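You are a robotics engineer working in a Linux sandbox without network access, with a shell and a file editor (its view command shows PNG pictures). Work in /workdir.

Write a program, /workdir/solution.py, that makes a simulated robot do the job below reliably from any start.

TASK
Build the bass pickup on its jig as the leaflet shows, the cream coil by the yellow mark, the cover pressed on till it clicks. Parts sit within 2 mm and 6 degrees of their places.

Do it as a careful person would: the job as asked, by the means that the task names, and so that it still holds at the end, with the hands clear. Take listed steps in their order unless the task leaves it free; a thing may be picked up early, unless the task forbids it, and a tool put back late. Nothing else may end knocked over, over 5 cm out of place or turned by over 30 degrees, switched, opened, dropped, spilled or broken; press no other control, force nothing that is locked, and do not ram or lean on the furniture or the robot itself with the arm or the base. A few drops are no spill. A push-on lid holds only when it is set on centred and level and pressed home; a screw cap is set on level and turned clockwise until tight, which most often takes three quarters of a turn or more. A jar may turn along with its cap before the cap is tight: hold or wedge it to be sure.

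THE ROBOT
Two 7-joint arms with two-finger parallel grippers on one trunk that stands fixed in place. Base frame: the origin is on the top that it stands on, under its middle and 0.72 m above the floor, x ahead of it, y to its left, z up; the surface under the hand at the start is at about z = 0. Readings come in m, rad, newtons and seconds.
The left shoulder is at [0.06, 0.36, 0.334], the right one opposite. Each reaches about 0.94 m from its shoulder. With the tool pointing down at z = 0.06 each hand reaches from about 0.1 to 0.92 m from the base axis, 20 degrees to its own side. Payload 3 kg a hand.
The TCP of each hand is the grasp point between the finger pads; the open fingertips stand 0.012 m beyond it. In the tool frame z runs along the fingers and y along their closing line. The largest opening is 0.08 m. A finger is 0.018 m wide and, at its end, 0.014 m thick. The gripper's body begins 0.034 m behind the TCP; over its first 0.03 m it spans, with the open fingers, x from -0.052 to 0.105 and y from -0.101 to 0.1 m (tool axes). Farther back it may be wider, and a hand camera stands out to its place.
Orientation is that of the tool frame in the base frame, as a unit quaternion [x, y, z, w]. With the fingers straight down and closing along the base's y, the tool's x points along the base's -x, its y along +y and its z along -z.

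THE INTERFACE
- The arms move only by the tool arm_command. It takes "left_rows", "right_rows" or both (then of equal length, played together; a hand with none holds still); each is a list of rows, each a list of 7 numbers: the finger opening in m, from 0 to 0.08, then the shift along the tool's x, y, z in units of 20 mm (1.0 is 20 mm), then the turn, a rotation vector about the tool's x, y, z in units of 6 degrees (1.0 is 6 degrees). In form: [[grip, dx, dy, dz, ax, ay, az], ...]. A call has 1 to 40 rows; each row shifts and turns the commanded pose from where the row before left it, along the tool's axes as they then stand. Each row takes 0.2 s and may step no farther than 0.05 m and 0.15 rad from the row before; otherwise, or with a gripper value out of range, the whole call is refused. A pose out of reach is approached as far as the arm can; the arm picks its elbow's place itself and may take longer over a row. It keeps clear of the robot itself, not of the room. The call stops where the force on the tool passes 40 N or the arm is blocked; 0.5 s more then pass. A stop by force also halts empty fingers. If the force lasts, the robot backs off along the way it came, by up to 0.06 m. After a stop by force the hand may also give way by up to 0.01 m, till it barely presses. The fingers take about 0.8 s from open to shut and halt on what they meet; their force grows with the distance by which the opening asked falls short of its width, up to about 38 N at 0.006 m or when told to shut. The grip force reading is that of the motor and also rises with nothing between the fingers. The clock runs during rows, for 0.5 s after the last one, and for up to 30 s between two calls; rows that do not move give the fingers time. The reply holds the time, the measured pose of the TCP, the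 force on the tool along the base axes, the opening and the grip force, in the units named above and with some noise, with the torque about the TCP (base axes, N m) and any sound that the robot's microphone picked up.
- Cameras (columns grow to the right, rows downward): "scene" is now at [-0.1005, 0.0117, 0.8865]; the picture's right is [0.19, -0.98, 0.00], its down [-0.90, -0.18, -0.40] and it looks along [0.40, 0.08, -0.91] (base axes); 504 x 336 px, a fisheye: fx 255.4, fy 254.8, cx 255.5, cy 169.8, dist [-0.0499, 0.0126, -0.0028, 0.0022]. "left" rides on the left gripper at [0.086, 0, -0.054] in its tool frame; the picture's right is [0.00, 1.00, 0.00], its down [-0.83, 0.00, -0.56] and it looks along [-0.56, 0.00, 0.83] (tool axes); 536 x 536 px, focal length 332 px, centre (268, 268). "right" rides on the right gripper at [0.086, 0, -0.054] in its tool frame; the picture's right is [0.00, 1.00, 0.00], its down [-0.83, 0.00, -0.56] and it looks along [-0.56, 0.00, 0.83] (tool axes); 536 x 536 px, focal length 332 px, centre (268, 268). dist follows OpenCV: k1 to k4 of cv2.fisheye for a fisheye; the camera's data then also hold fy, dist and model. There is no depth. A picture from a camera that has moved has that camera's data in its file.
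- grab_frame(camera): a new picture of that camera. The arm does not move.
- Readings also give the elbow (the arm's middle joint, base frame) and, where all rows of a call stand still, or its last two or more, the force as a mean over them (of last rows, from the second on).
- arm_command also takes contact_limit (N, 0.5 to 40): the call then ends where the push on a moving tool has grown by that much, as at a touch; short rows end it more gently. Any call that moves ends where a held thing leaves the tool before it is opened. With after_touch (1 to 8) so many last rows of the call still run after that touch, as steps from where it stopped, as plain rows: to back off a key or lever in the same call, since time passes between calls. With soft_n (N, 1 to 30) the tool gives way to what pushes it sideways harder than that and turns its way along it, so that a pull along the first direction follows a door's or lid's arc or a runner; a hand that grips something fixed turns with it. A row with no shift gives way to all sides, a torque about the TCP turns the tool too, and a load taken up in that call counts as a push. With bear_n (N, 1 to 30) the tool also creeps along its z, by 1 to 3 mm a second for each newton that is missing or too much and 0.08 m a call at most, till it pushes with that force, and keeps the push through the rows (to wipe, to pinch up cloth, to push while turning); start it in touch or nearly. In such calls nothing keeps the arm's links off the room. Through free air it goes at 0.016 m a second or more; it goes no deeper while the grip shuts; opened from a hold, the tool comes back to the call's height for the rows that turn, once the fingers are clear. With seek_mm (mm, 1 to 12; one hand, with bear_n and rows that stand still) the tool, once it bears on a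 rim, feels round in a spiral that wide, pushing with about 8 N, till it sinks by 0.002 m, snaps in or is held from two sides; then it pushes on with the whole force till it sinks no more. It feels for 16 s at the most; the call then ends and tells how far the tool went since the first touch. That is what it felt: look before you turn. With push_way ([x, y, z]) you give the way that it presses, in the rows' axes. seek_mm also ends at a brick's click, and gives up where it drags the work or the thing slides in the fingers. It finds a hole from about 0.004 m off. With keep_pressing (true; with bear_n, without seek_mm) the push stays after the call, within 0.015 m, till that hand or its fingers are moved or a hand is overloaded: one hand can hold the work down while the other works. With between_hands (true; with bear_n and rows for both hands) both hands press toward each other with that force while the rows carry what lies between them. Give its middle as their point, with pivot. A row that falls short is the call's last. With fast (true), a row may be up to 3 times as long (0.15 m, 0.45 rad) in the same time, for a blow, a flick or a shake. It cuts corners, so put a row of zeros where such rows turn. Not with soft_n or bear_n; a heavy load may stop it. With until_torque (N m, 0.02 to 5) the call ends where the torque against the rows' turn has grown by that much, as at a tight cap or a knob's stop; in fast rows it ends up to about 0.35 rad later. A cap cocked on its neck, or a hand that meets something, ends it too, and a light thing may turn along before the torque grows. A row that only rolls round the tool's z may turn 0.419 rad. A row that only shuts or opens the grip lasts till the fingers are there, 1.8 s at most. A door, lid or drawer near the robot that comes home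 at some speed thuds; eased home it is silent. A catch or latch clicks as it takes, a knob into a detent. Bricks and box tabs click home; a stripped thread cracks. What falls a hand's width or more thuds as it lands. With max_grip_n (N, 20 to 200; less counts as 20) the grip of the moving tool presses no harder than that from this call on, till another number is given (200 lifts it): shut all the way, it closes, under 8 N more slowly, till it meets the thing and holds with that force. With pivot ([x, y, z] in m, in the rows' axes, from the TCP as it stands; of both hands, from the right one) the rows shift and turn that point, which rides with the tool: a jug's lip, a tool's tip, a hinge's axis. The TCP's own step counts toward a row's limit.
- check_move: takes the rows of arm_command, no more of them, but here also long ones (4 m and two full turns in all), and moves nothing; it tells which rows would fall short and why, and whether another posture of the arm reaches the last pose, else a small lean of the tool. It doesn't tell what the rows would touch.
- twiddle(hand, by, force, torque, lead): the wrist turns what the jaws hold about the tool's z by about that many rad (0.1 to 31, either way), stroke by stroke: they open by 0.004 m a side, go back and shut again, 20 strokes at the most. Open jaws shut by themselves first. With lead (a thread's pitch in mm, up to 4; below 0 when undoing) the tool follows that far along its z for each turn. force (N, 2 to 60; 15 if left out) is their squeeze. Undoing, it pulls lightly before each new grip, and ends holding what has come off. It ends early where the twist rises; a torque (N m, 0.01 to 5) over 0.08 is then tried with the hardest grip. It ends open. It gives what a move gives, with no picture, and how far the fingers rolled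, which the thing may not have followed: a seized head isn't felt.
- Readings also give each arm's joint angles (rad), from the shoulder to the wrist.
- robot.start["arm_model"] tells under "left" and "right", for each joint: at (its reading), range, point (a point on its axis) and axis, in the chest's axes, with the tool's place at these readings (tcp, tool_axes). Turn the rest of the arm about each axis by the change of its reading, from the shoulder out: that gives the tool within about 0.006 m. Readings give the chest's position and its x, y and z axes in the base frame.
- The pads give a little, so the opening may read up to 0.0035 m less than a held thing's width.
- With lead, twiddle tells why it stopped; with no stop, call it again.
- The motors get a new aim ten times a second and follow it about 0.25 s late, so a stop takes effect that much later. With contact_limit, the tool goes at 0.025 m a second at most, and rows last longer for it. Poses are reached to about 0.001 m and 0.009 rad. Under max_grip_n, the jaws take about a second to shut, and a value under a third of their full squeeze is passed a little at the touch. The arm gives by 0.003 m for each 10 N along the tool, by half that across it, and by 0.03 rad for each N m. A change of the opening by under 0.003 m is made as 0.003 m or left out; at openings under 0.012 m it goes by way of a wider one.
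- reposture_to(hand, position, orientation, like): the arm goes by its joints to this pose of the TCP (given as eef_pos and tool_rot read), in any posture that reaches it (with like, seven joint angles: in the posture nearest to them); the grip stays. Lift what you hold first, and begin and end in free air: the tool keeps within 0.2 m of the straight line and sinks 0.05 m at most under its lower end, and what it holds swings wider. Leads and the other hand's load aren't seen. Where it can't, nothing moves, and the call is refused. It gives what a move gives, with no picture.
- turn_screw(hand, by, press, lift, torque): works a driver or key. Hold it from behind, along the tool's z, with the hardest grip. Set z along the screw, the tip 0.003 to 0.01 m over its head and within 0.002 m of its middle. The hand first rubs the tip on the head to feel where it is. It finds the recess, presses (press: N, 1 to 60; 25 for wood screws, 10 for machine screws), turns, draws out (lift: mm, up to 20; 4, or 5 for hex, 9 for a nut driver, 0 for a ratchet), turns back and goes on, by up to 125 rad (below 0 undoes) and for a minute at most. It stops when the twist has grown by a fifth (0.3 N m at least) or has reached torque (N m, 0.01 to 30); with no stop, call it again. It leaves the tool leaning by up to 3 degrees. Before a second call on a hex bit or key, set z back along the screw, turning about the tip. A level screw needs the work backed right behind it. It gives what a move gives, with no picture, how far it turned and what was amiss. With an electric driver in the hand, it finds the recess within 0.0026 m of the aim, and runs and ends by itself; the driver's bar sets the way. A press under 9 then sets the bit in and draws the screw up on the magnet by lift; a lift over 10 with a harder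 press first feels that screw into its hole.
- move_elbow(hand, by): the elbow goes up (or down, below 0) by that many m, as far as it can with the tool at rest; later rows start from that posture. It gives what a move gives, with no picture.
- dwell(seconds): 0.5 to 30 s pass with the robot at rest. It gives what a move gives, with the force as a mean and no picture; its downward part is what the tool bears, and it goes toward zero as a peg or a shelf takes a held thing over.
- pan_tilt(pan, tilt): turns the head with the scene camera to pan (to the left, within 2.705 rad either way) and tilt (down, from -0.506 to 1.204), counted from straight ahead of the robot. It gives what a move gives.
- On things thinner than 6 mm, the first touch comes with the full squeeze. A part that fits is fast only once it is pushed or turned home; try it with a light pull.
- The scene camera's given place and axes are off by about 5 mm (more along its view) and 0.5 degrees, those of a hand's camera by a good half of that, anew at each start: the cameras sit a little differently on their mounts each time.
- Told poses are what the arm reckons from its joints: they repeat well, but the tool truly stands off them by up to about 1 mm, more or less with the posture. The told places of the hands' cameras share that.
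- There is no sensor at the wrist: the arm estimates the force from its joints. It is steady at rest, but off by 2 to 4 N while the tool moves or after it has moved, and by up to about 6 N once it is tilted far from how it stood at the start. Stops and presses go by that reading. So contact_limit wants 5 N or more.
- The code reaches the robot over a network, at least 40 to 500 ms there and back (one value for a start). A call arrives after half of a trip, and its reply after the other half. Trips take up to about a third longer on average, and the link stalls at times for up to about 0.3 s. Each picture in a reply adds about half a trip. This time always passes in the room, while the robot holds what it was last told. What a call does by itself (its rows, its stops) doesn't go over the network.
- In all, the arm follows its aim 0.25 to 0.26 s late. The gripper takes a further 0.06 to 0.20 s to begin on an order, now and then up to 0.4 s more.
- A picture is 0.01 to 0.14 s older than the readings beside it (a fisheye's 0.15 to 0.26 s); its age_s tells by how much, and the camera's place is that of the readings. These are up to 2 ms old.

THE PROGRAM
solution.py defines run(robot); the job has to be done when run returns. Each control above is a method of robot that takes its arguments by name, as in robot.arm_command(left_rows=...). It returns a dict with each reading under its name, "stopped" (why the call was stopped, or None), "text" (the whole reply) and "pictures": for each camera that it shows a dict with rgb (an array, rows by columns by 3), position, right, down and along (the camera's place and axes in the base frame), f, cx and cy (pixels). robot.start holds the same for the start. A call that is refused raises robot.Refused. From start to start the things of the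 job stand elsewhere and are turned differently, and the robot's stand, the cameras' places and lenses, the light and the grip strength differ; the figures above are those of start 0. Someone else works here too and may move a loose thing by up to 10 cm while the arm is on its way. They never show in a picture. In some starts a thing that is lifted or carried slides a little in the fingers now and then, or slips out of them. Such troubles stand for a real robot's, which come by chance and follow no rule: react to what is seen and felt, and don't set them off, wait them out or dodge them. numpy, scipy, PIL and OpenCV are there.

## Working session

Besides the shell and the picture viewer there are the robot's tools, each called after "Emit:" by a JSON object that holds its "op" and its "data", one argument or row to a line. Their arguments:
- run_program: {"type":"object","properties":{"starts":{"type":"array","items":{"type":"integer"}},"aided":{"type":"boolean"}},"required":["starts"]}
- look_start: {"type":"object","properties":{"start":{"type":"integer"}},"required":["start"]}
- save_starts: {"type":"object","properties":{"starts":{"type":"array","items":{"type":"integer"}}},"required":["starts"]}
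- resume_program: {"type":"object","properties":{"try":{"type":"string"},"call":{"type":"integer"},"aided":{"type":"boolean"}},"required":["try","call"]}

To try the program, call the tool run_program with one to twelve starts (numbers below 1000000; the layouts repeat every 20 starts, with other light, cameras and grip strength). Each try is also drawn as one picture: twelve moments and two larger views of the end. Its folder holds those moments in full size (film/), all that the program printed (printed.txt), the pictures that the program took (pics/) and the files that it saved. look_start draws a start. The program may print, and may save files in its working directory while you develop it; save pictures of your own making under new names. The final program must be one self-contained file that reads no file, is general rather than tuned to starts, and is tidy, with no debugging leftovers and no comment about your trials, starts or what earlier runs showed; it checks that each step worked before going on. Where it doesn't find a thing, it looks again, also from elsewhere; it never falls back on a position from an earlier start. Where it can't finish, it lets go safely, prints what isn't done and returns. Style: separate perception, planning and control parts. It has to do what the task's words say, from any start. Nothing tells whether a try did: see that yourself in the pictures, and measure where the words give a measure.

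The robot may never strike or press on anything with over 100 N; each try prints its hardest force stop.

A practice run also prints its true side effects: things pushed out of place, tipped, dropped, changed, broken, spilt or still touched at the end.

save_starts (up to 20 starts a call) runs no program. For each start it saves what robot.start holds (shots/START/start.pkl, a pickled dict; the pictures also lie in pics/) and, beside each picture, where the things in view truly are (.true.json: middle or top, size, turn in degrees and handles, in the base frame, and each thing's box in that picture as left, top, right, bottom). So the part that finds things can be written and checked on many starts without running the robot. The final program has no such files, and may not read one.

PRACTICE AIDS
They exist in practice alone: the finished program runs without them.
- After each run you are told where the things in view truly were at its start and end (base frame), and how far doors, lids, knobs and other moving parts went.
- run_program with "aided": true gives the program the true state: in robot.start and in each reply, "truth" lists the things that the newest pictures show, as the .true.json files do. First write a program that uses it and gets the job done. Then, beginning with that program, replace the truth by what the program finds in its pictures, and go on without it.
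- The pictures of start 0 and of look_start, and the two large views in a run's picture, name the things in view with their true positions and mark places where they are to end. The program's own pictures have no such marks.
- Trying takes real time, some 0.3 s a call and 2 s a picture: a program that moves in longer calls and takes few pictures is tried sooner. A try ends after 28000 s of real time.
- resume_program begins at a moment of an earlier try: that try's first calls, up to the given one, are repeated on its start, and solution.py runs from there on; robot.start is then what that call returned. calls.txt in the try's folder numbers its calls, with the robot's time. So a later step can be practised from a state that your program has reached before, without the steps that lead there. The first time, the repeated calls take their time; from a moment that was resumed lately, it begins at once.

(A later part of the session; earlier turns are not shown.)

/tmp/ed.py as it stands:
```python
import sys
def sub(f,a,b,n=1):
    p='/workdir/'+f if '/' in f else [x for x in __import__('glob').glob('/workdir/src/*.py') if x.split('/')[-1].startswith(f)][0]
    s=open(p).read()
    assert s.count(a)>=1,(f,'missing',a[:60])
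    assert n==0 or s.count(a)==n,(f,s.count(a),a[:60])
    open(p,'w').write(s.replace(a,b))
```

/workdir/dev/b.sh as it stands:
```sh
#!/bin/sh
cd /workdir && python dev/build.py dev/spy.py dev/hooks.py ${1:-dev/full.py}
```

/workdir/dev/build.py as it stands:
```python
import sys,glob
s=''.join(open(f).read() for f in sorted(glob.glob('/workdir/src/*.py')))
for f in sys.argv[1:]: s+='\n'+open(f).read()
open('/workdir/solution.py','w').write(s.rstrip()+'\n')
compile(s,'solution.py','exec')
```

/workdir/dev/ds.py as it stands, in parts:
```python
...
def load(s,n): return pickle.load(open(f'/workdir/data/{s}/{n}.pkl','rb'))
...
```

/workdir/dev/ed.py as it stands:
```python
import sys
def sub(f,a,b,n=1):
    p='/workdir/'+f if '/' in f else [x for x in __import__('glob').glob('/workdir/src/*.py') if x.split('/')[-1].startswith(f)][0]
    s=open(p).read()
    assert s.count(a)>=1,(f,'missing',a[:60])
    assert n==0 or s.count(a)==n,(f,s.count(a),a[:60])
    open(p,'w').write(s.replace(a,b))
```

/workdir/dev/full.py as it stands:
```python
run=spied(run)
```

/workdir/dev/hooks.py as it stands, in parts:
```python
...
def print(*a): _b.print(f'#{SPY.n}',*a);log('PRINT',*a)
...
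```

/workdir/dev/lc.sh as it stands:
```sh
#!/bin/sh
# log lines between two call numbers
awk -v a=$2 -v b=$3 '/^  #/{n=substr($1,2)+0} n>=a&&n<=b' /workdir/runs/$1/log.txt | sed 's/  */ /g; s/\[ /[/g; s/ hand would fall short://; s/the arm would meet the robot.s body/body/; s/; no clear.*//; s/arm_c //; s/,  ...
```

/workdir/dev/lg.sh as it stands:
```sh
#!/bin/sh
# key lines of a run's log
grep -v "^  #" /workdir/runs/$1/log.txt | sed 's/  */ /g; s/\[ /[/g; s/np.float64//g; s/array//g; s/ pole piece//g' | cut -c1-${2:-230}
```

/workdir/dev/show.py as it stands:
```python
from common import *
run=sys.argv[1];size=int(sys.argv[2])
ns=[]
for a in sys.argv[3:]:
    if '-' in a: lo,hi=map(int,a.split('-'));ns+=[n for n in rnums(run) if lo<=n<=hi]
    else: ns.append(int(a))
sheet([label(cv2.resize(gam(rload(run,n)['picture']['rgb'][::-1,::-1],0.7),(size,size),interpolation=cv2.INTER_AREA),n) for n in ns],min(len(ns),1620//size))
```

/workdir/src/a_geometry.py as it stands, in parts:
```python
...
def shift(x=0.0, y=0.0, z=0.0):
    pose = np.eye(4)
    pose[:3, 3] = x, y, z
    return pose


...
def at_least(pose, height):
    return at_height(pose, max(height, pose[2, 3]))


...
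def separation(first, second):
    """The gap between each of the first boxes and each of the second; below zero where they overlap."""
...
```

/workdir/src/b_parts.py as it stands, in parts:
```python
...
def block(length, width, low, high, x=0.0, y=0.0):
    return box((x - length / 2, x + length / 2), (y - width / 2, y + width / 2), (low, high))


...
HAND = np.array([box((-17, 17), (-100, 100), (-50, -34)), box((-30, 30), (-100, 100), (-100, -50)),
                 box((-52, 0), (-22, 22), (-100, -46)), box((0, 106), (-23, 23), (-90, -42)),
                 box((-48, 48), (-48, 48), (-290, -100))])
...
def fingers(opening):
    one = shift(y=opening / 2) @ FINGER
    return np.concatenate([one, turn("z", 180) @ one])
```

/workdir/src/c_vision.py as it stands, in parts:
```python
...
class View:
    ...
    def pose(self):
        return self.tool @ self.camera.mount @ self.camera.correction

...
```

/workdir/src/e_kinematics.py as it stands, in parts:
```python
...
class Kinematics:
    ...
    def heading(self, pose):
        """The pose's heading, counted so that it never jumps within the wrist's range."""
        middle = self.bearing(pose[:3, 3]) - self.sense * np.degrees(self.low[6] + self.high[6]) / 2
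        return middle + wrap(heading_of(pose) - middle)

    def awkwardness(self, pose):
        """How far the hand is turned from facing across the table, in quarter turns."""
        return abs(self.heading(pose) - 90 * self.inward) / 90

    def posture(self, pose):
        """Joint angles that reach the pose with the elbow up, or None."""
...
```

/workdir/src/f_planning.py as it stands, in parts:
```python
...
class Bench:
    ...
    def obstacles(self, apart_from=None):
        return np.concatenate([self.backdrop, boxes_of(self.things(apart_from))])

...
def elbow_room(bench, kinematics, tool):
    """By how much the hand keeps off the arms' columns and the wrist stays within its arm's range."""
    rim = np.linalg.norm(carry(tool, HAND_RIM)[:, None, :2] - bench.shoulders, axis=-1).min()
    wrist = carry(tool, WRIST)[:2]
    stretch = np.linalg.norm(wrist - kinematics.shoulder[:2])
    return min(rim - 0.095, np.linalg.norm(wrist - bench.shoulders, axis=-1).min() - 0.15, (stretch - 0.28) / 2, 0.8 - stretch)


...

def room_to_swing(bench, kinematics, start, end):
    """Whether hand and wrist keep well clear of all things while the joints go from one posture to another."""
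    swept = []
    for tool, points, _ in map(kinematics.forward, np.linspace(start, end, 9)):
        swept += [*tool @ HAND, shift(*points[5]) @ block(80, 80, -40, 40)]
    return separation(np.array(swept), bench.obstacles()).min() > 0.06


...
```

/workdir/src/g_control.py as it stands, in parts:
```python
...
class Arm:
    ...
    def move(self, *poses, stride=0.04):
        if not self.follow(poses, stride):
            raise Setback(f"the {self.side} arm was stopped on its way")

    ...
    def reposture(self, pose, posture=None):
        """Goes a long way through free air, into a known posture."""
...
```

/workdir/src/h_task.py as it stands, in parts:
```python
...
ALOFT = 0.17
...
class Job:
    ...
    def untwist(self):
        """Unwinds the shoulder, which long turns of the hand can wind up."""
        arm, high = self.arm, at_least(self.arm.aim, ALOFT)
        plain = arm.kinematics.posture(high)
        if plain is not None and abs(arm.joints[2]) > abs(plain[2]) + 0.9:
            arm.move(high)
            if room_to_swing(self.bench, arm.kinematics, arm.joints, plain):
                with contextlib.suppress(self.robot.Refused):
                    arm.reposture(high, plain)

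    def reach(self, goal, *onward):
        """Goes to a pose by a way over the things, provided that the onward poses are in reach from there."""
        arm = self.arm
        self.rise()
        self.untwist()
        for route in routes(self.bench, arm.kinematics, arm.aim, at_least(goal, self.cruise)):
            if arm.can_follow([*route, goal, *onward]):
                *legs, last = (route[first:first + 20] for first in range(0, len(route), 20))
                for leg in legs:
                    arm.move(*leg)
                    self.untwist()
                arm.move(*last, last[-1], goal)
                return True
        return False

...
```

View /tmp/m.png

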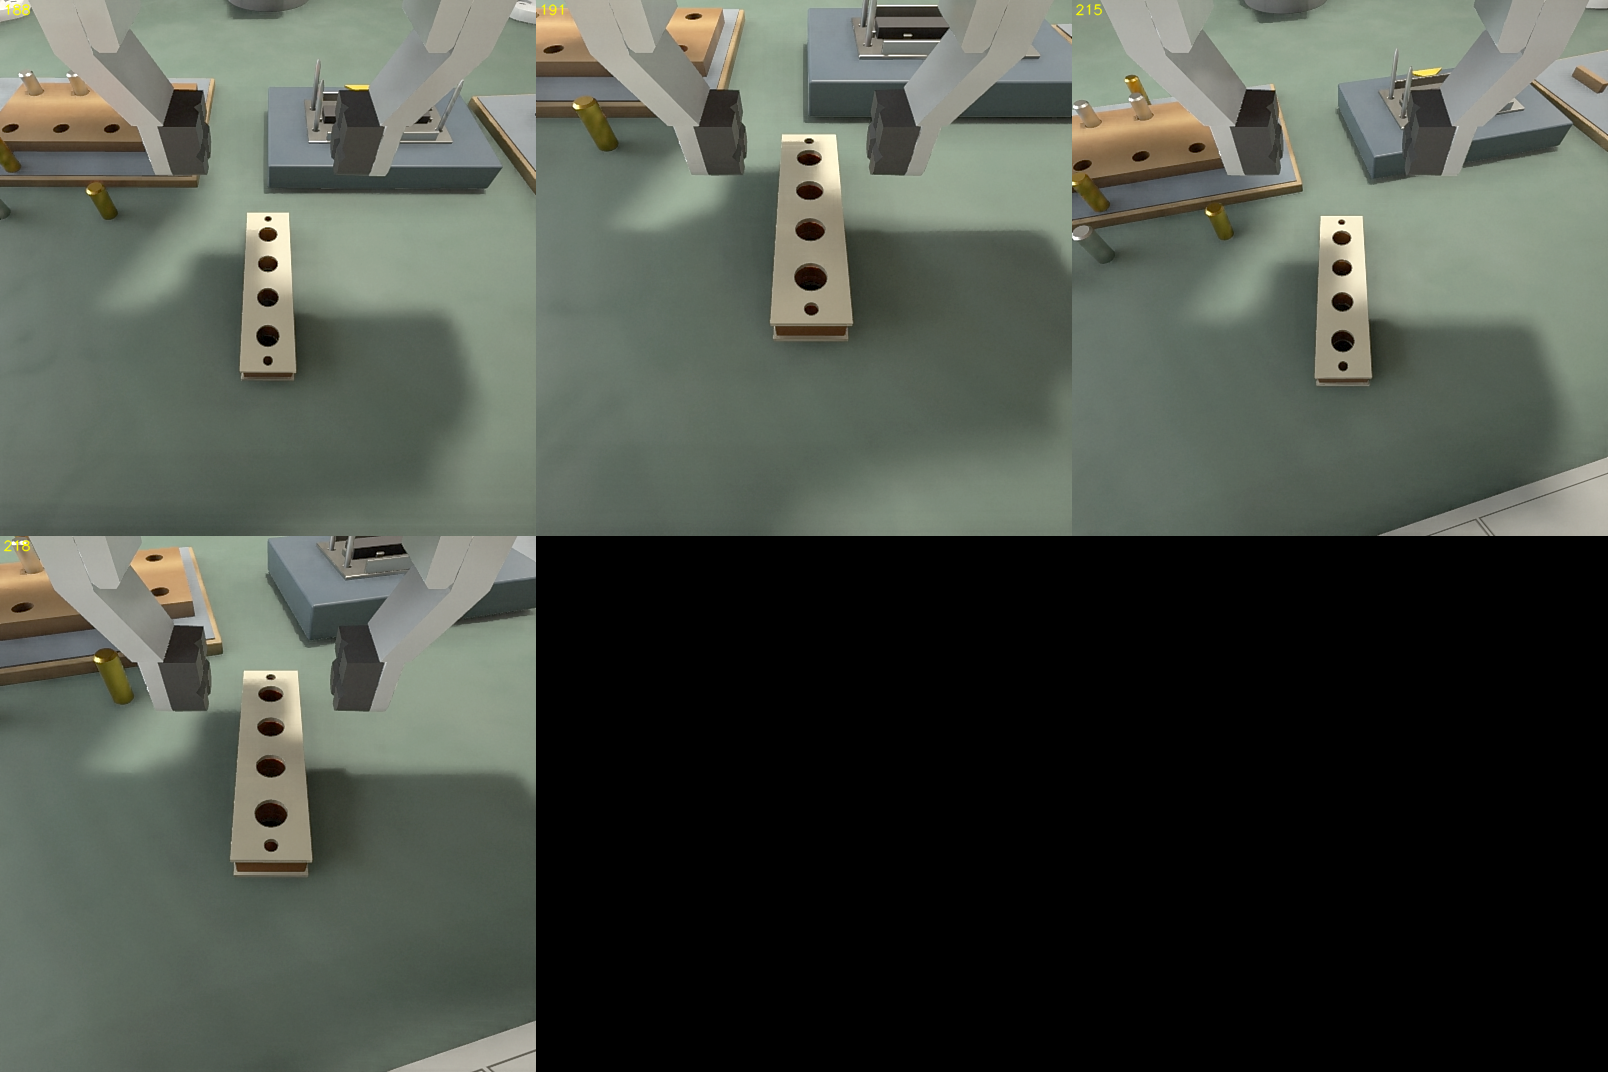

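```bash
cd /workdir && python - <<'E'
import pickle,cv2,numpy as np
o=[]
for n in(191,218):
    d=pickle.load(open(f'runs/021_start6/v{n:04d}.pkl','rb'));im=cv2.imdecode(d['picture']['rgb'],1)
    o.append(cv2.resize(im[210:350,225:325,::-1],None,fx=5,fy=5,interpolation=cv2.INTER_CUBIC))
    print([t for t in d['truth'] if 'cream' in t['name']])
cv2.imwrite('/tmp/m.png',np.hstack(o))
E
```

```text
[{'name': 'cream coil', 'centre': [0.41, 0.0, 0.007], 'size': [0.088, 0.023, 0.013], 'yaw': -180.0, 'tilt': 0, 'foot_top_z': [0.0, 0.013]}]
[{'name': 'cream coil', 'centre': [0.413, -0.041, 0.007], 'size': [0.088, 0.023, 0.013], 'yaw': 166.0, 'tilt': 180, 'foot_top_z': [0.0, 0.013]}]
```

View /tmp/m.png

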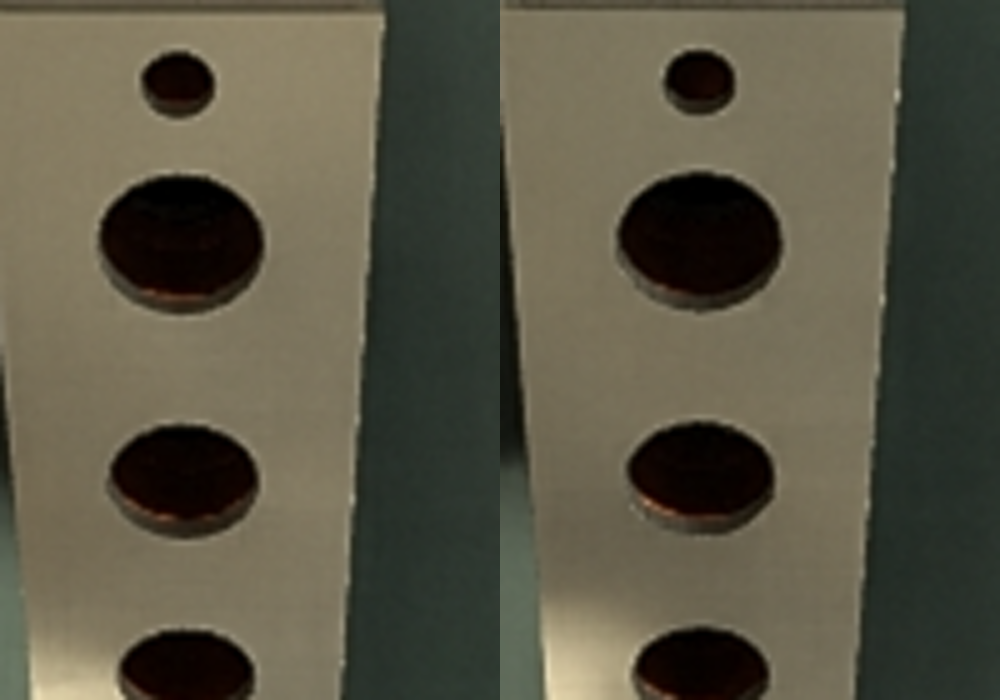

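```bash
cd /workdir && dev/b.sh
```

```text
(no output)
```

Emit:
{"op": "run_program", "data": {
  "starts": [17,4,7,8,9,10],
  "aided": true
}}

```text
start 17: the program ran to its end; ended at 321 s after 183 calls; force stops 0; side effects: none; picture: runs/023_start17/film.png
truly, at the start (base frame, m): pickup base plate middle [0.252, 0.302, 0.02], turned -75.0 degrees; ferrite bar middle [0.281, 0.19, 0.019], turned -75.0 degrees; cream coil middle [0.352, 0.307, 0.015], turned 12.0 degrees; red coil middle [0.396, 0.242, 0.015], turned 67.0 degrees; pickup cover middle [0.225, -0.304, 0.019], turned 120.0 degrees; boom microphone middle [0.48, -0.17, 0.287], turned 90.0 degrees; pedal leaflet middle [0.604, -0.02, 0.133], turned -90.0 degrees; pickup jig middle [0.29, 0.02, 0.027], turned -90.0 degrees; pole board middle [0.27, -0.215, 0.008], turned -90.0 degrees; coil board middle [0.305, 0.259, 0.008], turned -75.0 degrees; pickup leaflet middle [0.604, 0.405, 0.133], turned -90.0 degrees
truly, at the end (base frame, m): pickup base plate middle [0.291, 0.02, 0.024], turned -90.0 degrees; ferrite bar middle [0.291, 0.019, 0.025], turned -89.0 degrees; cream coil middle [0.352, 0.307, 0.015], turned 12.0 degrees; silver pole piece middle [0.355, -0.145, 0.011], turned 136.0 degrees; silver pole piece middle [0.244, -0.079, 0.005], turned -179.0 degrees; silver pole piece middle [0.217, -0.181, 0.019], turned -172.0 degrees; silver pole piece middle [0.312, -0.214, 0.019], turned 135.0 degrees; red coil middle [0.396, 0.242, 0.015], turned 67.0 degrees; gold pole piece middle [0.358, -0.173, 0.011], turned 80.0 degrees; gold pole piece middle [0.324, -0.1, 0.019], turned -155.0 degrees; gold pole piece middle [0.292, -0.189, 0.019], turned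 -90.0 degrees; gold pole piece middle [0.188, -0.229, 0.005], turned 91.0 degrees; pickup cover middle [0.225, -0.304, 0.019], turned 120.0 degrees; pickup jig middle [0.29, 0.02, 0.027], turned -90.0 degrees; coil board middle [0.305, 0.259, 0.008], turned -75.0 degrees; pedal leaflet middle [0.604, -0.02, 0.133], turned -90.0 degrees
#165 The ferrite bar is not on its seat.
#182 Setback: the hands can't get at the ferrite bar.
#182 Setback: the hands can't get at the ferrite bar.
#182 Setback: the hands can't get at the ferrite bar.
#182 Setback: the hands can't get at the ferrite bar.
#182 Setback: the hands can't get at the ferrite bar.
#182 Setback: the hands can't get at the ferrite bar.
#182 Setback: the hands can't get at the ferrite bar.
#182 Setback: the hands can't get at the ferrite bar.
#182 Setback: the hands can't get at the ferrite bar.
#182 Stopped: the ferrite bar could not be fitted.
#183 Not done: ferrite bar, cream coil, red coil, silver pole piece, silver pole piece, silver pole piece, silver pole piece, gold pole piece, gold pole piece, gold pole piece, gold pole piece, cover.

start 4: the program ran to its end; ended at 624 s after 452 calls; force stops 0; side effects: none; picture: runs/023_start4/film.png
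truly, at the start (base frame, m): pickup base plate middle [0.265, 0.375, 0.02], turned -90.0 degrees; ferrite bar middle [0.265, 0.26, 0.019], turned -90.0 degrees; cream coil middle [0.394, 0.326, 0.014], turned -17.0 degrees; red coil middle [0.371, 0.177, 0.007], turned 4.0 degrees; pickup cover middle [0.257, -0.248, 0.019], turned -23.0 degrees; boom microphone middle [0.48, -0.12, 0.287], turned 90.0 degrees; pedal leaflet middle [0.604, 0.03, 0.133], turned -90.0 degrees; pickup leaflet middle [0.596, 0.46, 0.133], turned -90.0 degrees; pickup jig middle [0.29, 0.07, 0.027], turned -90.0 degrees; coil board middle [0.305, 0.32, 0.008], turned -90.0 degrees
truly, at the end (base frame, m): cream coil middle [0.278, 0.07, 0.035], turned -90.0 degrees; silver pole piece middle [0.278, 0.099, 0.033], turned -4.0 degrees; silver pole piece middle [0.278, 0.08, 0.033], turned 117.0 degrees; silver pole piece middle [0.278, 0.061, 0.033], turned -128.0 degrees; silver pole piece middle [0.278, 0.042, 0.033], turned -63.0 degrees; red coil middle [0.302, 0.071, 0.035], turned 90.0 degrees; gold pole piece middle [0.303, 0.08, 0.033], turned -104.0 degrees; gold pole piece middle [0.303, 0.042, 0.033], turned -135.0 degrees; gold pole piece middle [0.303, 0.099, 0.033], turned 138.0 degrees; gold pole piece middle [0.303, 0.061, 0.033], turned -90.0 degrees; pickup cover middle [0.29, 0.07, 0.032], turned -90.0 degrees; pickup jig middle [0.29, 0.07, 0.027], turned -90.0 degrees; pole board middle [0.27, -0.165, 0.008], turned -90.0 degrees; boom microphone middle [0.48, -0.12, 0.287], turned 90.0 degrees; coil board middle [0.305, 0.32, 0.008], turned -90.0 degrees; pedal leaflet middle [0.604, 0.03, 0.133], turned -90.0 degrees
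#452 The pickup is built.

start 7: the program ran to its end; ended at 623 s after 414 calls; force stops 0; side effects: pu gold is still touched; picture: runs/023_start7/film.png
truly, at the start (base frame, m): pickup base plate middle [0.265, 0.375, 0.02], turned -90.0 degrees; ferrite bar middle [0.265, 0.26, 0.019], turned -90.0 degrees; cream coil middle [0.35, 0.378, 0.015], turned -90.0 degrees; silver pole piece middle [0.357, -0.061, 0.005], turned -71.0 degrees; red coil middle [0.376, 0.18, 0.007], turned -171.0 degrees; pickup cover middle [0.244, -0.254, 0.019], turned -141.0 degrees; boom microphone middle [0.48, -0.12, 0.287], turned 90.0 degrees; pedal leaflet middle [0.604, 0.03, 0.133], turned -90.0 degrees; pickup jig middle [0.29, 0.07, 0.027], turned -90.0 degrees; coil board middle [0.305, 0.32, 0.008], turned -90.0 degrees; pickup leaflet middle [0.604, 0.455, 0.133], turned -90.0 degrees; pole board middle [0.27, -0.165, 0.008], turned -90.0 degrees
truly, at the end (base frame, m): pickup base plate middle [0.29, 0.071, 0.024], turned -90.0 degrees; cream coil middle [0.277, 0.071, 0.035], turned -90.0 degrees; silver pole piece middle [0.277, 0.042, 0.033], turned -28.0 degrees; red coil middle [0.302, 0.071, 0.035], turned -90.0 degrees; gold pole piece middle [0.302, 0.08, 0.033], turned -148.0 degrees; gold pole piece middle [0.23, -0.066, 0.093], turned 174.0 degrees; gold pole piece middle [0.302, 0.1, 0.033], turned 44.0 degrees; gold pole piece middle [0.318, -0.178, 0.019], turned -63.0 degrees; pickup cover middle [0.244, -0.254, 0.019], turned -141.0 degrees; pole board middle [0.27, -0.165, 0.008], turned -90.0 degrees; pickup jig middle [0.29, 0.07, 0.027], turned -90.0 degrees; boom microphone middle [0.48, -0.12, 0.287],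 turned 90.0 degrees; pedal leaflet middle [0.604, 0.03, 0.133], turned -90.0 degrees; coil board middle [0.305, 0.32, 0.008], turned -90.0 degrees; pickup leaflet middle [0.604, 0.455, 0.133], turned -90.0 degrees
#404 Setback: the right arm was stopped on its way.
#405 Setback: the right arm was stopped on its way.
#406 Setback: the right arm was stopped on its way.
#407 Setback: the right arm was stopped on its way.
#408 Setback: the right arm was stopped on its way.
#409 Setback: the right arm was stopped on its way.
#410 Setback: the right arm was stopped on its way.
#411 Setback: the right arm was stopped on its way.
#412 Setback: the right arm was stopped on its way.
#413 Setback: the right arm was stopped on its way.
#413 Stopped: the gold pole piece could not be fitted.
#414 Stopped: the right arm was stopped on its way.
#414 Not done: gold pole piece, gold pole piece, cover.

start 8: the program ran to its end; ended at 604 s after 465 calls; force stops 0; side effects: none; picture: runs/023_start8/film.png
truly, at the start (base frame, m): pickup base plate middle [0.267, 0.377, 0.02], turned -90.0 degrees; ferrite bar middle [0.266, 0.262, 0.019], turned -90.0 degrees; cream coil middle [0.395, 0.367, 0.014], turned 37.0 degrees; red coil middle [0.373, 0.196, 0.014], turned -123.0 degrees; gold pole piece middle [0.342, -0.101, 0.011], turned 12.0 degrees; pickup cover middle [0.27, -0.247, 0.019], turned 0.0 degrees; boom microphone middle [0.48, -0.12, 0.287], turned 90.0 degrees; pedal leaflet middle [0.604, 0.03, 0.133], turned -90.0 degrees; pickup jig middle [0.29, 0.07, 0.027], turned -90.0 degrees; coil board middle [0.306, 0.321, 0.008], turned -90.0 degrees; pole board middle [0.27, -0.165, 0.008], turned -90.0 degrees; pickup leaflet middle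 [0.604, 0.455, 0.133], turned -90.0 degrees
truly, at the end (base frame, m): cream coil middle [0.278, 0.069, 0.035], turned 90.0 degrees; silver pole piece middle [0.277, 0.079, 0.033], turned 149.0 degrees; silver pole piece middle [0.278, 0.06, 0.033], turned -125.0 degrees; silver pole piece middle [0.278, 0.097, 0.033], turned -62.0 degrees; silver pole piece middle [0.277, 0.041, 0.033], turned -135.0 degrees; red coil middle [0.302, 0.069, 0.035], turned -90.0 degrees; gold pole piece middle [0.302, 0.06, 0.033], turned -34.0 degrees; gold pole piece middle [0.301, 0.04, 0.033], turned 30.0 degrees; gold pole piece middle [0.302, 0.079, 0.033], turned 124.0 degrees; gold pole piece middle [0.302, 0.098, 0.033], turned 121.0 degrees; pickup cover middle [0.29, 0.069, 0.032], turned -90.0 degrees; pickup jig middle [0.29, 0.07, 0.027], turned -90.0 degrees; pole board middle [0.27, -0.165, 0.008], turned -90.0 degrees; boom microphone middle [0.48, -0.12, 0.287], turned 90.0 degrees; coil board middle [0.306, 0.321, 0.008], turned -90.0 degrees; pedal leaflet middle [0.604, 0.03, 0.133], turned -90.0 degrees
#465 The pickup is built.

start 9: the program ran to its end; ended at 711 s after 509 calls; force stops 0; side effects: none; picture: runs/023_start9/film.png
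truly, at the start (base frame, m): pickup base plate middle [0.265, 0.352, 0.02], turned -84.0 degrees; ferrite bar middle [0.278, 0.238, 0.019], turned -84.0 degrees; cream coil middle [0.384, 0.357, 0.015], turned -39.0 degrees; red coil middle [0.396, 0.235, 0.015], turned 110.0 degrees; pickup cover middle [0.212, -0.263, 0.018], turned 52.0 degrees; boom microphone middle [0.48, -0.12, 0.287], turned 90.0 degrees; pedal leaflet middle [0.604, 0.03, 0.133], turned -90.0 degrees; pickup jig middle [0.29, 0.07, 0.027], turned -90.0 degrees; coil board middle [0.311, 0.302, 0.008], turned -84.0 degrees; pole board middle [0.264, -0.157, 0.008], turned -90.0 degrees; pickup leaflet middle [0.604, 0.455, 0.133], turned -90.0 degrees
truly, at the end (base frame, m): cream coil middle [0.277, 0.071, 0.035], turned -90.0 degrees; silver pole piece middle [0.278, 0.099, 0.033], turned 6.0 degrees; silver pole piece middle [0.278, 0.042, 0.033], turned 132.0 degrees; silver pole piece middle [0.277, 0.061, 0.033], turned -68.0 degrees; silver pole piece middle [0.278, 0.08, 0.033], turned 73.0 degrees; red coil middle [0.302, 0.071, 0.035], turned 89.0 degrees; gold pole piece middle [0.302, 0.099, 0.033], turned -9.0 degrees; gold pole piece middle [0.302, 0.08, 0.033], turned -169.0 degrees; gold pole piece middle [0.302, 0.042, 0.033], turned 142.0 degrees; gold pole piece middle [0.302, 0.061, 0.033], turned -89.0 degrees; pickup cover middle [0.29, 0.07, 0.032], turned 90.0 degrees; pickup jig middle [0.29, 0.07, 0.027], turned -90.0 degrees; pole board middle [0.264, -0.157, 0.008], turned -90.0 degrees; coil board middle [0.311, 0.302, 0.008], turned -84.0 degrees; boom microphone middle [0.48, -0.12, 0.287], turned 90.0 degrees; pedal leaflet middle [0.604, 0.03, 0.133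], turned -90.0 degrees
#509 The pickup is built.

start 10: the program ran to its end; ended at 726 s after 452 calls; force stops 0; side effects: none; picture: runs/023_start10/film.png
truly, at the start (base frame, m): pickup base plate middle [0.26, 0.306, 0.02], turned -82.0 degrees; ferrite bar middle [0.277, 0.192, 0.019], turned -82.0 degrees; cream coil middle [0.398, 0.305, 0.013], turned -23.0 degrees; red coil middle [0.327, 0.161, 0.015], turned 86.0 degrees; pickup cover middle [0.27, -0.297, 0.019], turned 0.0 degrees; pedal leaflet middle [0.604, -0.02, 0.133], turned -90.0 degrees; boom microphone middle [0.48, -0.17, 0.287], turned 90.0 degrees; pickup jig middle [0.29, 0.02, 0.027], turned -90.0 degrees; coil board middle [0.308, 0.258, 0.008], turned -82.0 degrees; pole board middle [0.27, -0.215, 0.008], turned -90.0 degrees; pickup leaflet middle [0.598, 0.409, 0.133], turned -91.0 degrees
truly, at the end (base frame, m): cream coil middle [0.278, 0.019, 0.035], turned -90.0 degrees; silver pole piece middle [0.278, 0.048, 0.033], turned -9.0 degrees; silver pole piece middle [0.278, 0.029, 0.033], turned 80.0 degrees; silver pole piece middle [0.278, -0.009, 0.033], turned -105.0 degrees; silver pole piece middle [0.278, 0.01, 0.033], turned -94.0 degrees; red coil middle [0.303, 0.021, 0.035], turned 90.0 degrees; gold pole piece middle [0.302, 0.049, 0.033], turned 33.0 degrees; gold pole piece middle [0.302, 0.03, 0.033], turned -178.0 degrees; gold pole piece middle [0.302, 0.011, 0.033], turned -173.0 degrees; gold pole piece middle [0.302, -0.008, 0.033], turned -90.0 degrees; pickup cover middle [0.29, 0.02, 0.032], turned 90.0 degrees; pickup jig middle [0.29, 0.02, 0.027], turned -90.0 degrees; pole board middle [0.27, -0.215, 0.008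], turned -90.0 degrees; coil board middle [0.308, 0.258, 0.008], turned -82.0 degrees; boom microphone middle [0.48, -0.17, 0.287], turned 90.0 degrees; pedal leaflet middle [0.604, -0.02, 0.133], turned -90.0 degrees
#452 The pickup is built.
```

```bash
cd /workdir && dev/lc.sh 023_start17 132 166 260; echo; dev/lc.sh 023_start7 393 407 330
```

```text
SECOND True 0.71 [0.01 -0.69 -0.41 0. 0. -0.19] err [0.1 0.6 -0.4] yaw -0.4 tilt 0.0/0
 #133 r t=217.5 [281.4 191.4 59.6] F [0.3 -0.5 1.6] gap 26.2 0.1 {'cl': 8.0} q [0.81 0.61 0.37 2.03 -0.4 0.57 -0.37]
SECOND True 0.74 [0.01 -0.18 -0.25 -0. 0. 0.09] err [0.2 0.6 -0.6] yaw -0.3 tilt 0.0/0
 #136 r t=221.8 [281.9 190.2 29.7] F [0.9 -1.2 1.9] gap 26.2 0.0 {'cl': 8.0} q [0.83 0.68 0.33 2.01 -0.43 0.52 -0.35]
 #137 r t=223.3 [281.3 190.7 29.6] F [1.46 1.12 1.22] gap 11.2 45.3 q [0.83 0.68 0.34 2.0 -0.42 0.54 -0.35]
 #138 r t=224.8 [281. 190.1 95.2] F [0.6 -0.1 0.7] gap 11.2 44.5 q [0.78 0.54 0.41 2.04 -0.35 0.64 -0.4]
 #140 r t=227.0 [289.7 20. 77.8] F [-0.5 -0.8 0.6] gap 11.2 45.2 q [0.61 0.26 0.37 2.57 -0.3 0.35 -0.32]
INHAND 0.9 0.77 [-0.08 -0.32 -0. 0.07 -0.33 0.11] slid [-0.95 -0.04 0.7 0.06 0.13 0.02] err [0.1 0.7 -0.3] yaw -0.2 tilt 0.2/0
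JIGCHECK True 0.73 [-0.4 0.22 0.06] err [-0.1 -0.2 -0.3] yaw -0.2 tilt 0.0/0
 #143 r t=229.4 [289.7 19.9 77.9] F [-0.4 -0.9 0.4] gap 11.2 44.9 q [0.61 0.26 0.37 2.57 -0.3 0.35 -0.32]
 #144 r t=234.7 [290. 19.2 38.1] F [0.9 -0.2 0.4] gap 11.2 45.3 {'cl': 8.0} q [0.67 0.38 0.28 2.53 -0.41 0.27 -0.24] stopped in row 22 (right hand): touch
 #145 r t=236.2 [290.1 19.3 95.2] F [0.5 -1.1 0.2] gap 11.2 45.6 q [0.56 0.21 0.43 2.57 -0.23 0.4 -0.38]
 #147 r t=237.6 [289.4 20.1 76.9] F [0.7 0.6 1.6] gap 11.2 45.4 q [0.59 0.26 0.38 2.56 -0.31 0.36 -0.3]
INHAND 0.9 0.9 [-0.02 -0.04 -0.01 -0.01 0.43 0.02] slid [-0.17 -0. 0.1 -0.08 0.51 0.07] err [-0.2 0.8 -1.2] yaw -0.2 tilt 0.6/1
JIGCHECK True 0.75 [-0.15 -0.01 -0.01] err [-0.1 -0.2 -0.3] yaw -0.2 tilt 0.0/0
 #150 r t=239.9 [289.4 20. 76.9] F [1.8 0.3 0.4] gap 11.2 45.2 q [0.58 0.26 0.39 2.56 -0.3 0.35 -0.33]
 #151 r t=245.0 [289.7 19.5 38.4] F [0.7 -1.2 0.3] gap 11.2 44.7 {'cl': 8.0} q [0.66 0.38 0.28 2.54 -0.43 0.26 -0.23] stopped in row 22 (right hand): touch
 #152 r t=251.4 [290.8 18.7 35.7] F [-0.54 -0.89 8.27] gap 11.2 45.5 {'bear_n': 8.0 'seek_mm': 3} q [0.66 0.39 0.28 2.54 -0.44 0.24 -0.24] stopped in row 3 (right hand): it sank and bears again or is held from two sides; the com the right tool went since the f
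 #153 r t=252.2 [290.8 18.7 35.7] F [1.3 1.1 1.4] gap 11.2 45.3 {'cl': 8.0} q [0.66 0.39 0.28 2.54 -0.44 0.24 -0.24]
 #154 r t=253.1 [290.7 18.8 36.5] F [0.6 -0.6 0.7] gap 11.2 45.1 q [0.66 0.39 0.28 2.54 -0.44 0.24 -0.24]
 #155 r t=254.3 [290.4 18.8 36.5] F [-0.87 -1.13 1.27] gap 13.9 0.0 q [0.66 0.39 0.28 2.54 -0.44 0.24 -0.24]
 #156 r t=260.2 [291. 14.5 43.3] F [-0.1 -0.6 0.6] gap 13.9 0.0 q [0.64 0.36 0.3 2.56 -0.42 0.25 -0.26]
 #157 r t=261.5 [290.6 13.7 93.8] F [0.0 0.8 0.4] gap 13.9 0.0 q [0.52 0.2 0.45 2.6 -0.24 0.36 -0.39]
 #159 r t=263.0 [290.1 39.9 99.8] F [-0.33 -0.47 0.63] gap 79.6 0.0 q [0.55 0.23 0.46 2.52 -0.25 0.42 -0.34]
 #163 r t=267.3 [307.3 29.4 101.5] F [0.71 0.72 0.48] gap 79.6 0.0 q [0.7 0.21 0.29 2.52 -0.15 0.42 0.6]
JIGCHECK True 0.72 [0.09 -0.13 0.04] err [-0.2 -0.2 -0.3] yaw -0.2 tilt 0.0/0
SEAT ferrite bar (np.float64(0.61) array([1.92 1.07 -0.56 2.64 1.03 1.03])) [-0.41 0.6 0.52] err [-1.2 0.8 0.2] yaw -1.2 tilt 0.0/0
PRINT The ferrite bar is not on its seat.
SURVEY (array([0.2899 0.0198]) array([0.12 0.13]))

JIGCHECK True 0.71 [0.03 0.21 -0.02] err [0.1 -0.1 -0.5] yaw 0.1 tilt 0.0/0
SEAT gold pole piece (np.float64(0.6) array([0.29 0.52 -0.06 -0.  -0.  -0. ])) [-0.42 1.09 2.84] err [0.1 -0.6 0. ] yaw 0.0 tilt 0.0/0
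===== gold pole piece [9.5 12. 33. ]
 #395 r t=598.6 [226.7 -69.8 102.9] F [0.39 0.07 0.68] gap 23.9 0.1 q [2.12 -0.16 -1.2 2.91 -0.46 0.33 -0.21]
GRASP right gold pole piece [225.8 -69.3 19. ] s1.16 err [0.8 0.7 -0. ] yaw 0.0 tilt 0.0/0 to the jig cost 0.0 open 23.5 pitch 0 hold [0. 0. 14.] head 90
SECOND True 0.7 [-0.02 -1.52 -0.26 -0. -0. 0. ] err [0.8 -0.8 -0.3] yaw 0.0 tilt 0.0/0
 #398 r t=602.7 [225.6 -70.1 62.8] F [0.4 0.2 0.5] gap 23.9 0.0 {'cl': 8.0} q [2.09 0.2 -0.84 2.86 0.78 0.21 -1.09]
SECOND True 0.64 [-0.27 0.18 -0.23 0. 0. -0. ] err [0.5 -0.6 -0.5] yaw 0.0 tilt 0.0/0
 #401 r t=607.2 [225.9 -71.6 32.3] F [0.1 -0.4 1.0] gap 23.9 0.1 {'cl': 8.0} q [1.85 0.33 -0.54 2.78 1.14 0.18 -1.36]
 #402 r t=609.0 [225.8 -71.4 32.4] F [0.33 -0.75 0.35] gap 8.5 32.4 q [1.86 0.33 -0.54 2.78 1.12 0.18 -1.35]
 #403 r t=610.9 [225. -71.6 94.7] F [-1.7 -0.5 -0.8] gap 8.5 32.7 q [2.85 0.24 -1.59 2.89 0.75 0.35 -1.03]
 #404 r t=612.0 [225.5 -71.2 97.8] F [-0.9 -0.8 -1.5] gap 8.5 32.6 q [2.86 0.36 -1.56 2.86 0.94 0.45 -1.16] right hand out of reach approached as far as the arm can: row 1 (row 1: joint 1 at its end (1 is at the shoulder); short by 0.034 m and 0.0 rad)
PRINT Setback: the right arm was stopped on its way.
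LAYDOWN
 #405 r t=613.1 [226. -70.9 99.4] F [-0.3 -0.3 -1.0] gap 8.5 33.2 q [2.86 0.48 -1.54 2.84 1.08 0.55 -1.25] right hand out of reach approached as far as the arm can: row 1 (row 1: joint 1 at its end (1 is at the shoulder); short by 0.035 m and 0.0 rad)
PRINT Setback: the right arm was stopped on its way.
LAYDOWN
 #406 r t=614.1 [226.1 -70.7 100.4] F [-0.8 -0.5 -1.3] gap 8.5 32.6 q [2.86 0.53 -1.53 2.84 1.11 0.59 -1.27] right hand out of reach approached as far as the arm can: row 1 (row 1: joint 1 at its end (1 is at the shoulder); short by 0.035 m and 0.0 rad)
PRINT Setback: the right arm was stopped on its way.
LAYDOWN
 #407 r t=615.2 [226.8 -69.9 101.1] F [-0.5 0.1 -1.1] gap 8.5 33.1 q [2.86 0.54 -1.54 2.83 1.13 0.61 -1.29] right hand out of reach approached as far as the arm can: row 1 (row 1: joint 1 at its end (1 is at the shoulder); short by 0.034 m and 0.0 rad)
PRINT Setback: the right arm was stopped on its way.
LAYDOWN
```

```bash
cd /workdir/dev && python - <<'E'
from ed import sub
sub('f','(stretch - 0.28) / 2','stretch - 0.28')
sub('e','''        """How far the hand is turned from facing across the table, in quarter turns."""
        return abs(self.heading(pose) - 90 * self.inward) / 90
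''','''        """One for each quarter turn of the hand from facing across the table, and more where the arm is folded up."""
        stretch = np.linalg.norm(pose[:2, 3] - self.shoulder[:2])
        return abs(self.heading(pose) - 90 * self.inward) / 90 + max(0.385 - stretch, 0) / 0.015
''')
sub('f','''def room_to_swing(bench, kinematics, start, end):
    """Whether hand and wrist keep well clear of all things while the joints go from one posture to another."""
    swept = []
    for tool, points, _ in map(kinematics.forward, np.linspace(start, end, 9)):
        swept += [*tool @ HAND, shift(*points[5]) @ block(80, 80, -40, 40)]
    return separation(np.array(swept), bench.obstacles()).min() > 0.06
''','''def room_to_swing(bench, kinematics, start, end, held):
    """Whether wrist, hand and load keep well clear of all things while the joints go from one posture to another."""
    carried, swept = np.array([*HAND, *fingers(0.05), *(held.boxes if held else [])]), []
    for tool, points, _ in map(kinematics.forward, np.linspace(start, end, 9)[1:]):
        swept += [*tool @ carried, shift(*points[5]) @ block(120, 120, -60, 60)]
    return separation(np.array(swept), bench.obstacles()).min() > 0.024
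''')
sub('h','''        """Unwinds the shoulder, which long turns of the hand can wind up."""
        arm, high = self.arm, at_least(self.arm.aim, ALOFT)
        plain = arm.kinematics.posture(high)
        if plain is not None and abs(arm.joints[2]) > abs(plain[2]) + 0.9:
            arm.move(high)
            if room_to_swing(self.bench, arm.kinematics, arm.joints, plain):
                with contextlib.suppress(self.robot.Refused):
                    arm.reposture(high, plain)
''','''        """Unwinds the shoulder, which turns of the hand can wind up, where there is room for that."""
        arm, here = self.arm, self.arm.aim
        for height in (ALOFT, ALOFT + 0.07):
            poses = at_least(here, height), here
            high, plain = map(arm.kinematics.posture, poses)
            if high is None or plain is None or abs(arm.joints[2]) < abs(plain[2]) + 0.9:
                return
            if all(room_to_swing(self.bench, arm.kinematics, low, high, arm.held) for low in (arm.joints, plain)):
                arm.reposture(poses[0], high)
                arm.move(here)
                return
''')
sub('h','''                arm.move(*last, last[-1], goal)
''','''                arm.move(*last, last[-1], goal)
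                self.untwist()
''')
sub('h','''        arm, here = self.arm, self.arm.aim
        for height in (ALOFT, ALOFT + 0.07):
            poses = at_least(here, height), here
            high, plain = map(arm.kinematics.posture, poses)
            if high is None or plain is None or abs(arm.joints[2]) < abs(plain[2]) + 0.9:
                return
            if all(room_to_swing(self.bench, arm.kinematics, low, high, arm.held) for low in (arm.joints, plain)):
                arm.reposture(poses[0], high)
                arm.move(here)
                return
''','''        arm, here = self.arm, self.arm.aim
        for high in (at_least(here, ALOFT), at_least(here, ALOFT + 0.07)):
            plain = arm.kinematics.posture(high)
            if plain is None or abs(arm.joints[2]) < abs(plain[2]) + 0.9:
                return
            if room_to_swing(self.bench, arm.kinematics, arm.joints, plain, arm.held):
                with contextlib.suppress(self.robot.Refused):
                    arm.reposture(high, plain)
                    arm.move(here)
                return
''')
sub('h','''                *legs, last = (route[first:first + 20] for first in range(0, len(route), 20))
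                for leg in legs:
                    arm.move(*leg)
                    self.untwist()
                arm.move(*last, last[-1], goal)
                self.untwist()
''','''                *legs, last = (route[first:first + 20] for first in range(0, len(route), 20))
                for leg in (*legs, [*last, last[-1], goal]):
                    arm.move(*leg)
                    self.untwist()
''')
E
cd ..; python dev/show.py 023_start17 536 124 128 161 165 2>&1 | tail -1; ls runs/023_start17/v01[0-3]*
```

```text
runs/023_start17/v0104.pkl
runs/023_start17/v0107.pkl
runs/023_start17/v0114.pkl
runs/023_start17/v0124.pkl
runs/023_start17/v0128.pkl
runs/023_start17/v0132.pkl
runs/023_start17/v0135.pkl
```

View /tmp/m.png

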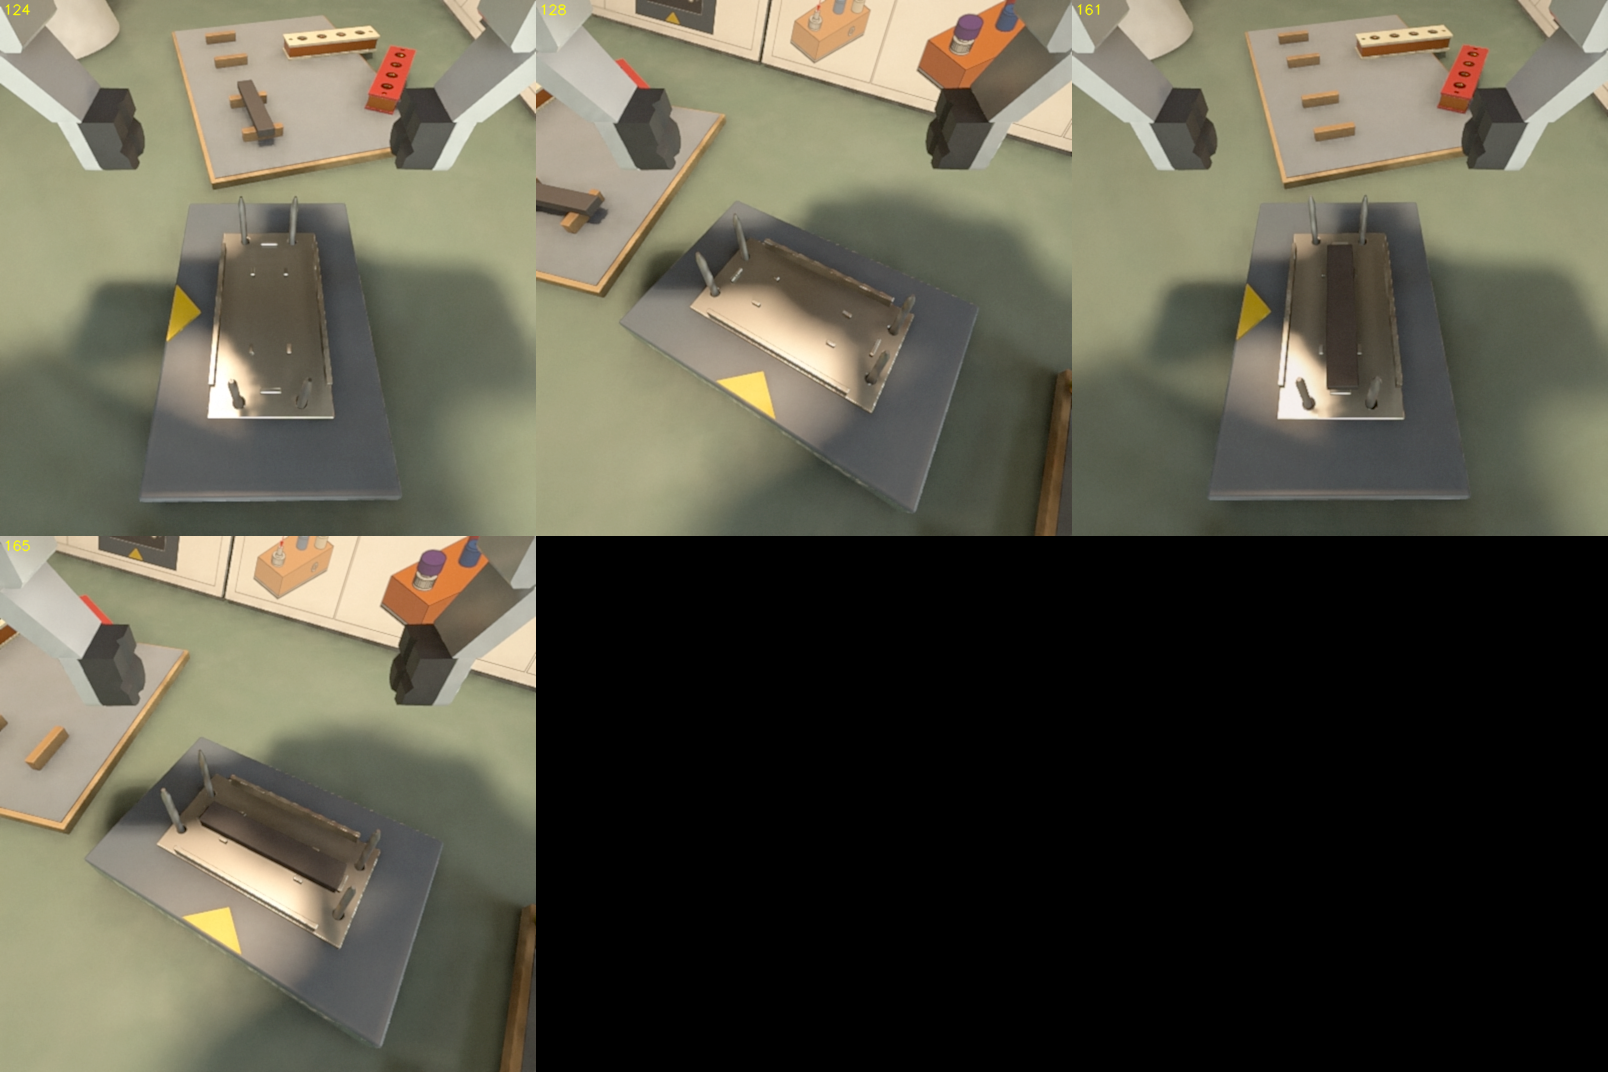

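```bash
cd /workdir && for r in runs/01[6-9]* runs/02*; do [ -f $r/log.txt ] && dev/lg.sh $(basename $r) | grep "SEAT base\|SEAT ferr" | sed 's/SEAT //; s/)) \[[^]]*\]//' | tr '\n' ' ' | cut -c1-260 && echo; done | grep .
```

```text
base plate ((0.53), ([-0.31, 0.29, -0.88, 0.16, 0.24, -0.45] err [0.2 -1.3 -0.1] yaw -0.1 tilt 0.0/0 ferrite bar ((0.61), ([0.11, 0.84, -1.29, 2.25, 1.72, 0.68] err [-0.7 -0.3 -0.1] yaw -0.0 tilt 0.0/0 
base plate ((0.53), ([0.71, -0.31, -0.18, -0.44, -0.22, 0. ] err [1.3 0.5 -0.2] yaw -0.4 tilt 0.0/0 ferrite bar ((0.59), ([-0.54, -0.3 , -0.43, 0.74, 0.21, 0.18] err [1.2 -0.6 -0.2] yaw -0.3 tilt 0.0/0 
base plate ((0.49), ([-0.04, -0.18, -0.76, 0.85, 0.73, 0.12] err [0. 0.5 0.1] yaw 0.1 tilt 0.0/0 ferrite bar ((0.57), ([1.23, 0.22, -1.61, 1.75, 3.08, 0.8 ] err [0.1 1.5 0.1] yaw 0.0 tilt 0.0/0 
base plate ((0.5), ([0.3 , 0.34, -1.47, 0.97, 0.74, -0.29] err [0.2 0.1 0. ] yaw 0.0 tilt 0.0/0 ferrite bar ((0.59), ([-0.48, 0.13, -1.79, 2.11, 2.17, 1.52] err [0.2 -1. 0. ] yaw -0.9 tilt 0.0/0 
base plate ((0.55), ([0.38, 0.29, -0.53, 0.16, 0.65, -0.1 ] err [-1.4 -0.4 -0.1] yaw 0.2 tilt 0.0/0 ferrite bar ((0.58), ([1.33, 0.34, -1.27, 1.61, 2.67, 0.67] err [-0.3 0.6 -0.1] yaw 0.2 tilt 0.0/0 
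base plate ((0.51), ([-0.1 , 0.15, -1.13, 0.99, 0.97, -0.47] err [-0.2 -0.2 0.2] yaw 1.0 tilt 0.0/0 ferrite bar ((0.51), ([0.8 , -0.74, -0.9 , 0.88, 2.76, 1.33] err [0.9 -0.2 0.2] yaw -0.0 tilt 0.0/0 
base plate ((0.51), ([-0.67, 0.48, -0.87, 0.54, 0.25, 0.21] err [-0.5 -0.5 -0.3] yaw 0.5 tilt 0.0/0 ferrite bar ((0.62), ([-1.04, -0.8 , -0.67, 1.14, 0.73, -0.22] err [0.5 -0.5 -0.3] yaw 0.5 tilt 0.0/0 
base plate ((0.51), ([-0.3 , 0.3 , -0.67, 0.06, 0.41, 0.08] err [0.1 -1.2 0.2] yaw -0.1 tilt 0.0/0 ferrite bar ((0.56), ([0.38, -0.35, -0.05, 0.42, 1.47, 0.69] err [-0. -0.2 0.2] yaw -0.0 tilt 0.0/0 
base plate ((0.48), ([-0.08, -0.34, -1.19, 0.81, 1.14, 0.03] err [0.1 -0.2 -0.1] yaw 0.2 tilt 0.0/0 ferrite bar ((0.6), ([-0.28, 0.76, -0.66, 2.45, 1.34, 0.44] err [-0.8 -1.1 -0.1] yaw 0.2 tilt 0.0/0 
base plate ((0.57), ([-0.14, 0.46, -0.96, 0.58, 0.95, -0.15] err [-0.2 -0.3 0.2] yaw -0.2 tilt 0.0/0 ferrite bar ((0.61), ([1.92, 1.07, -0.56, 2.64, 1.03, 1.03] err [-1.2 0.8 0.2] yaw -1.2 tilt 0.0/0 
base plate ((0.53), ([-0.14, 0.33, -1.36, 0.95, 1.11, -0.25] err [-0.5 -0.5 0.2] yaw 0.2 tilt 0.0/0 ferrite bar ((0.51), ([1.43, 1.22, -0.18, 3.63, 2.37, 1.21] err [-1.4 1.5 0.2] yaw 0.3 tilt 0.0/0 
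base plate ((0.55), ([-0.31, -0.35, -0.84, 0.44, 0.72, 0.13] err [0.1 -0.6 0. ] yaw 0.1 tilt 0.0/0 ferrite bar ((0.53), ([-0.9 , 0.18, -1.47, 2.89, 1.82, 0.18] err [0.2 -0.6 0. ] yaw 0.2 tilt 0.0/0 
base plate ((0.47), ([-0.59, 0.44, -0.78, 0.5 , 0.32, 0.2 ] err [-0.1 -0. 0.1] yaw -0.1 tilt 0.0/0 ferrite bar ((0.59), ([-0.49, -0.31, -1.69, 1.78, 1.44, 0.58] err [0.9 0.1 0.1] yaw -0.0 tilt 0.0/0 
base plate ((0.48), ([-0.42, -0.06, -1.93, 1.19, 1.07, 0.28] err [-0.2 -0.3 0.2] yaw 0.4 tilt 0.0/0 ferrite bar ((0.55), ([0.96, 0.32, -1.15, 2.04, 1.38, 0.69] err [-0.3 0.7 0.2] yaw 0.3 tilt 0.0/0 
```

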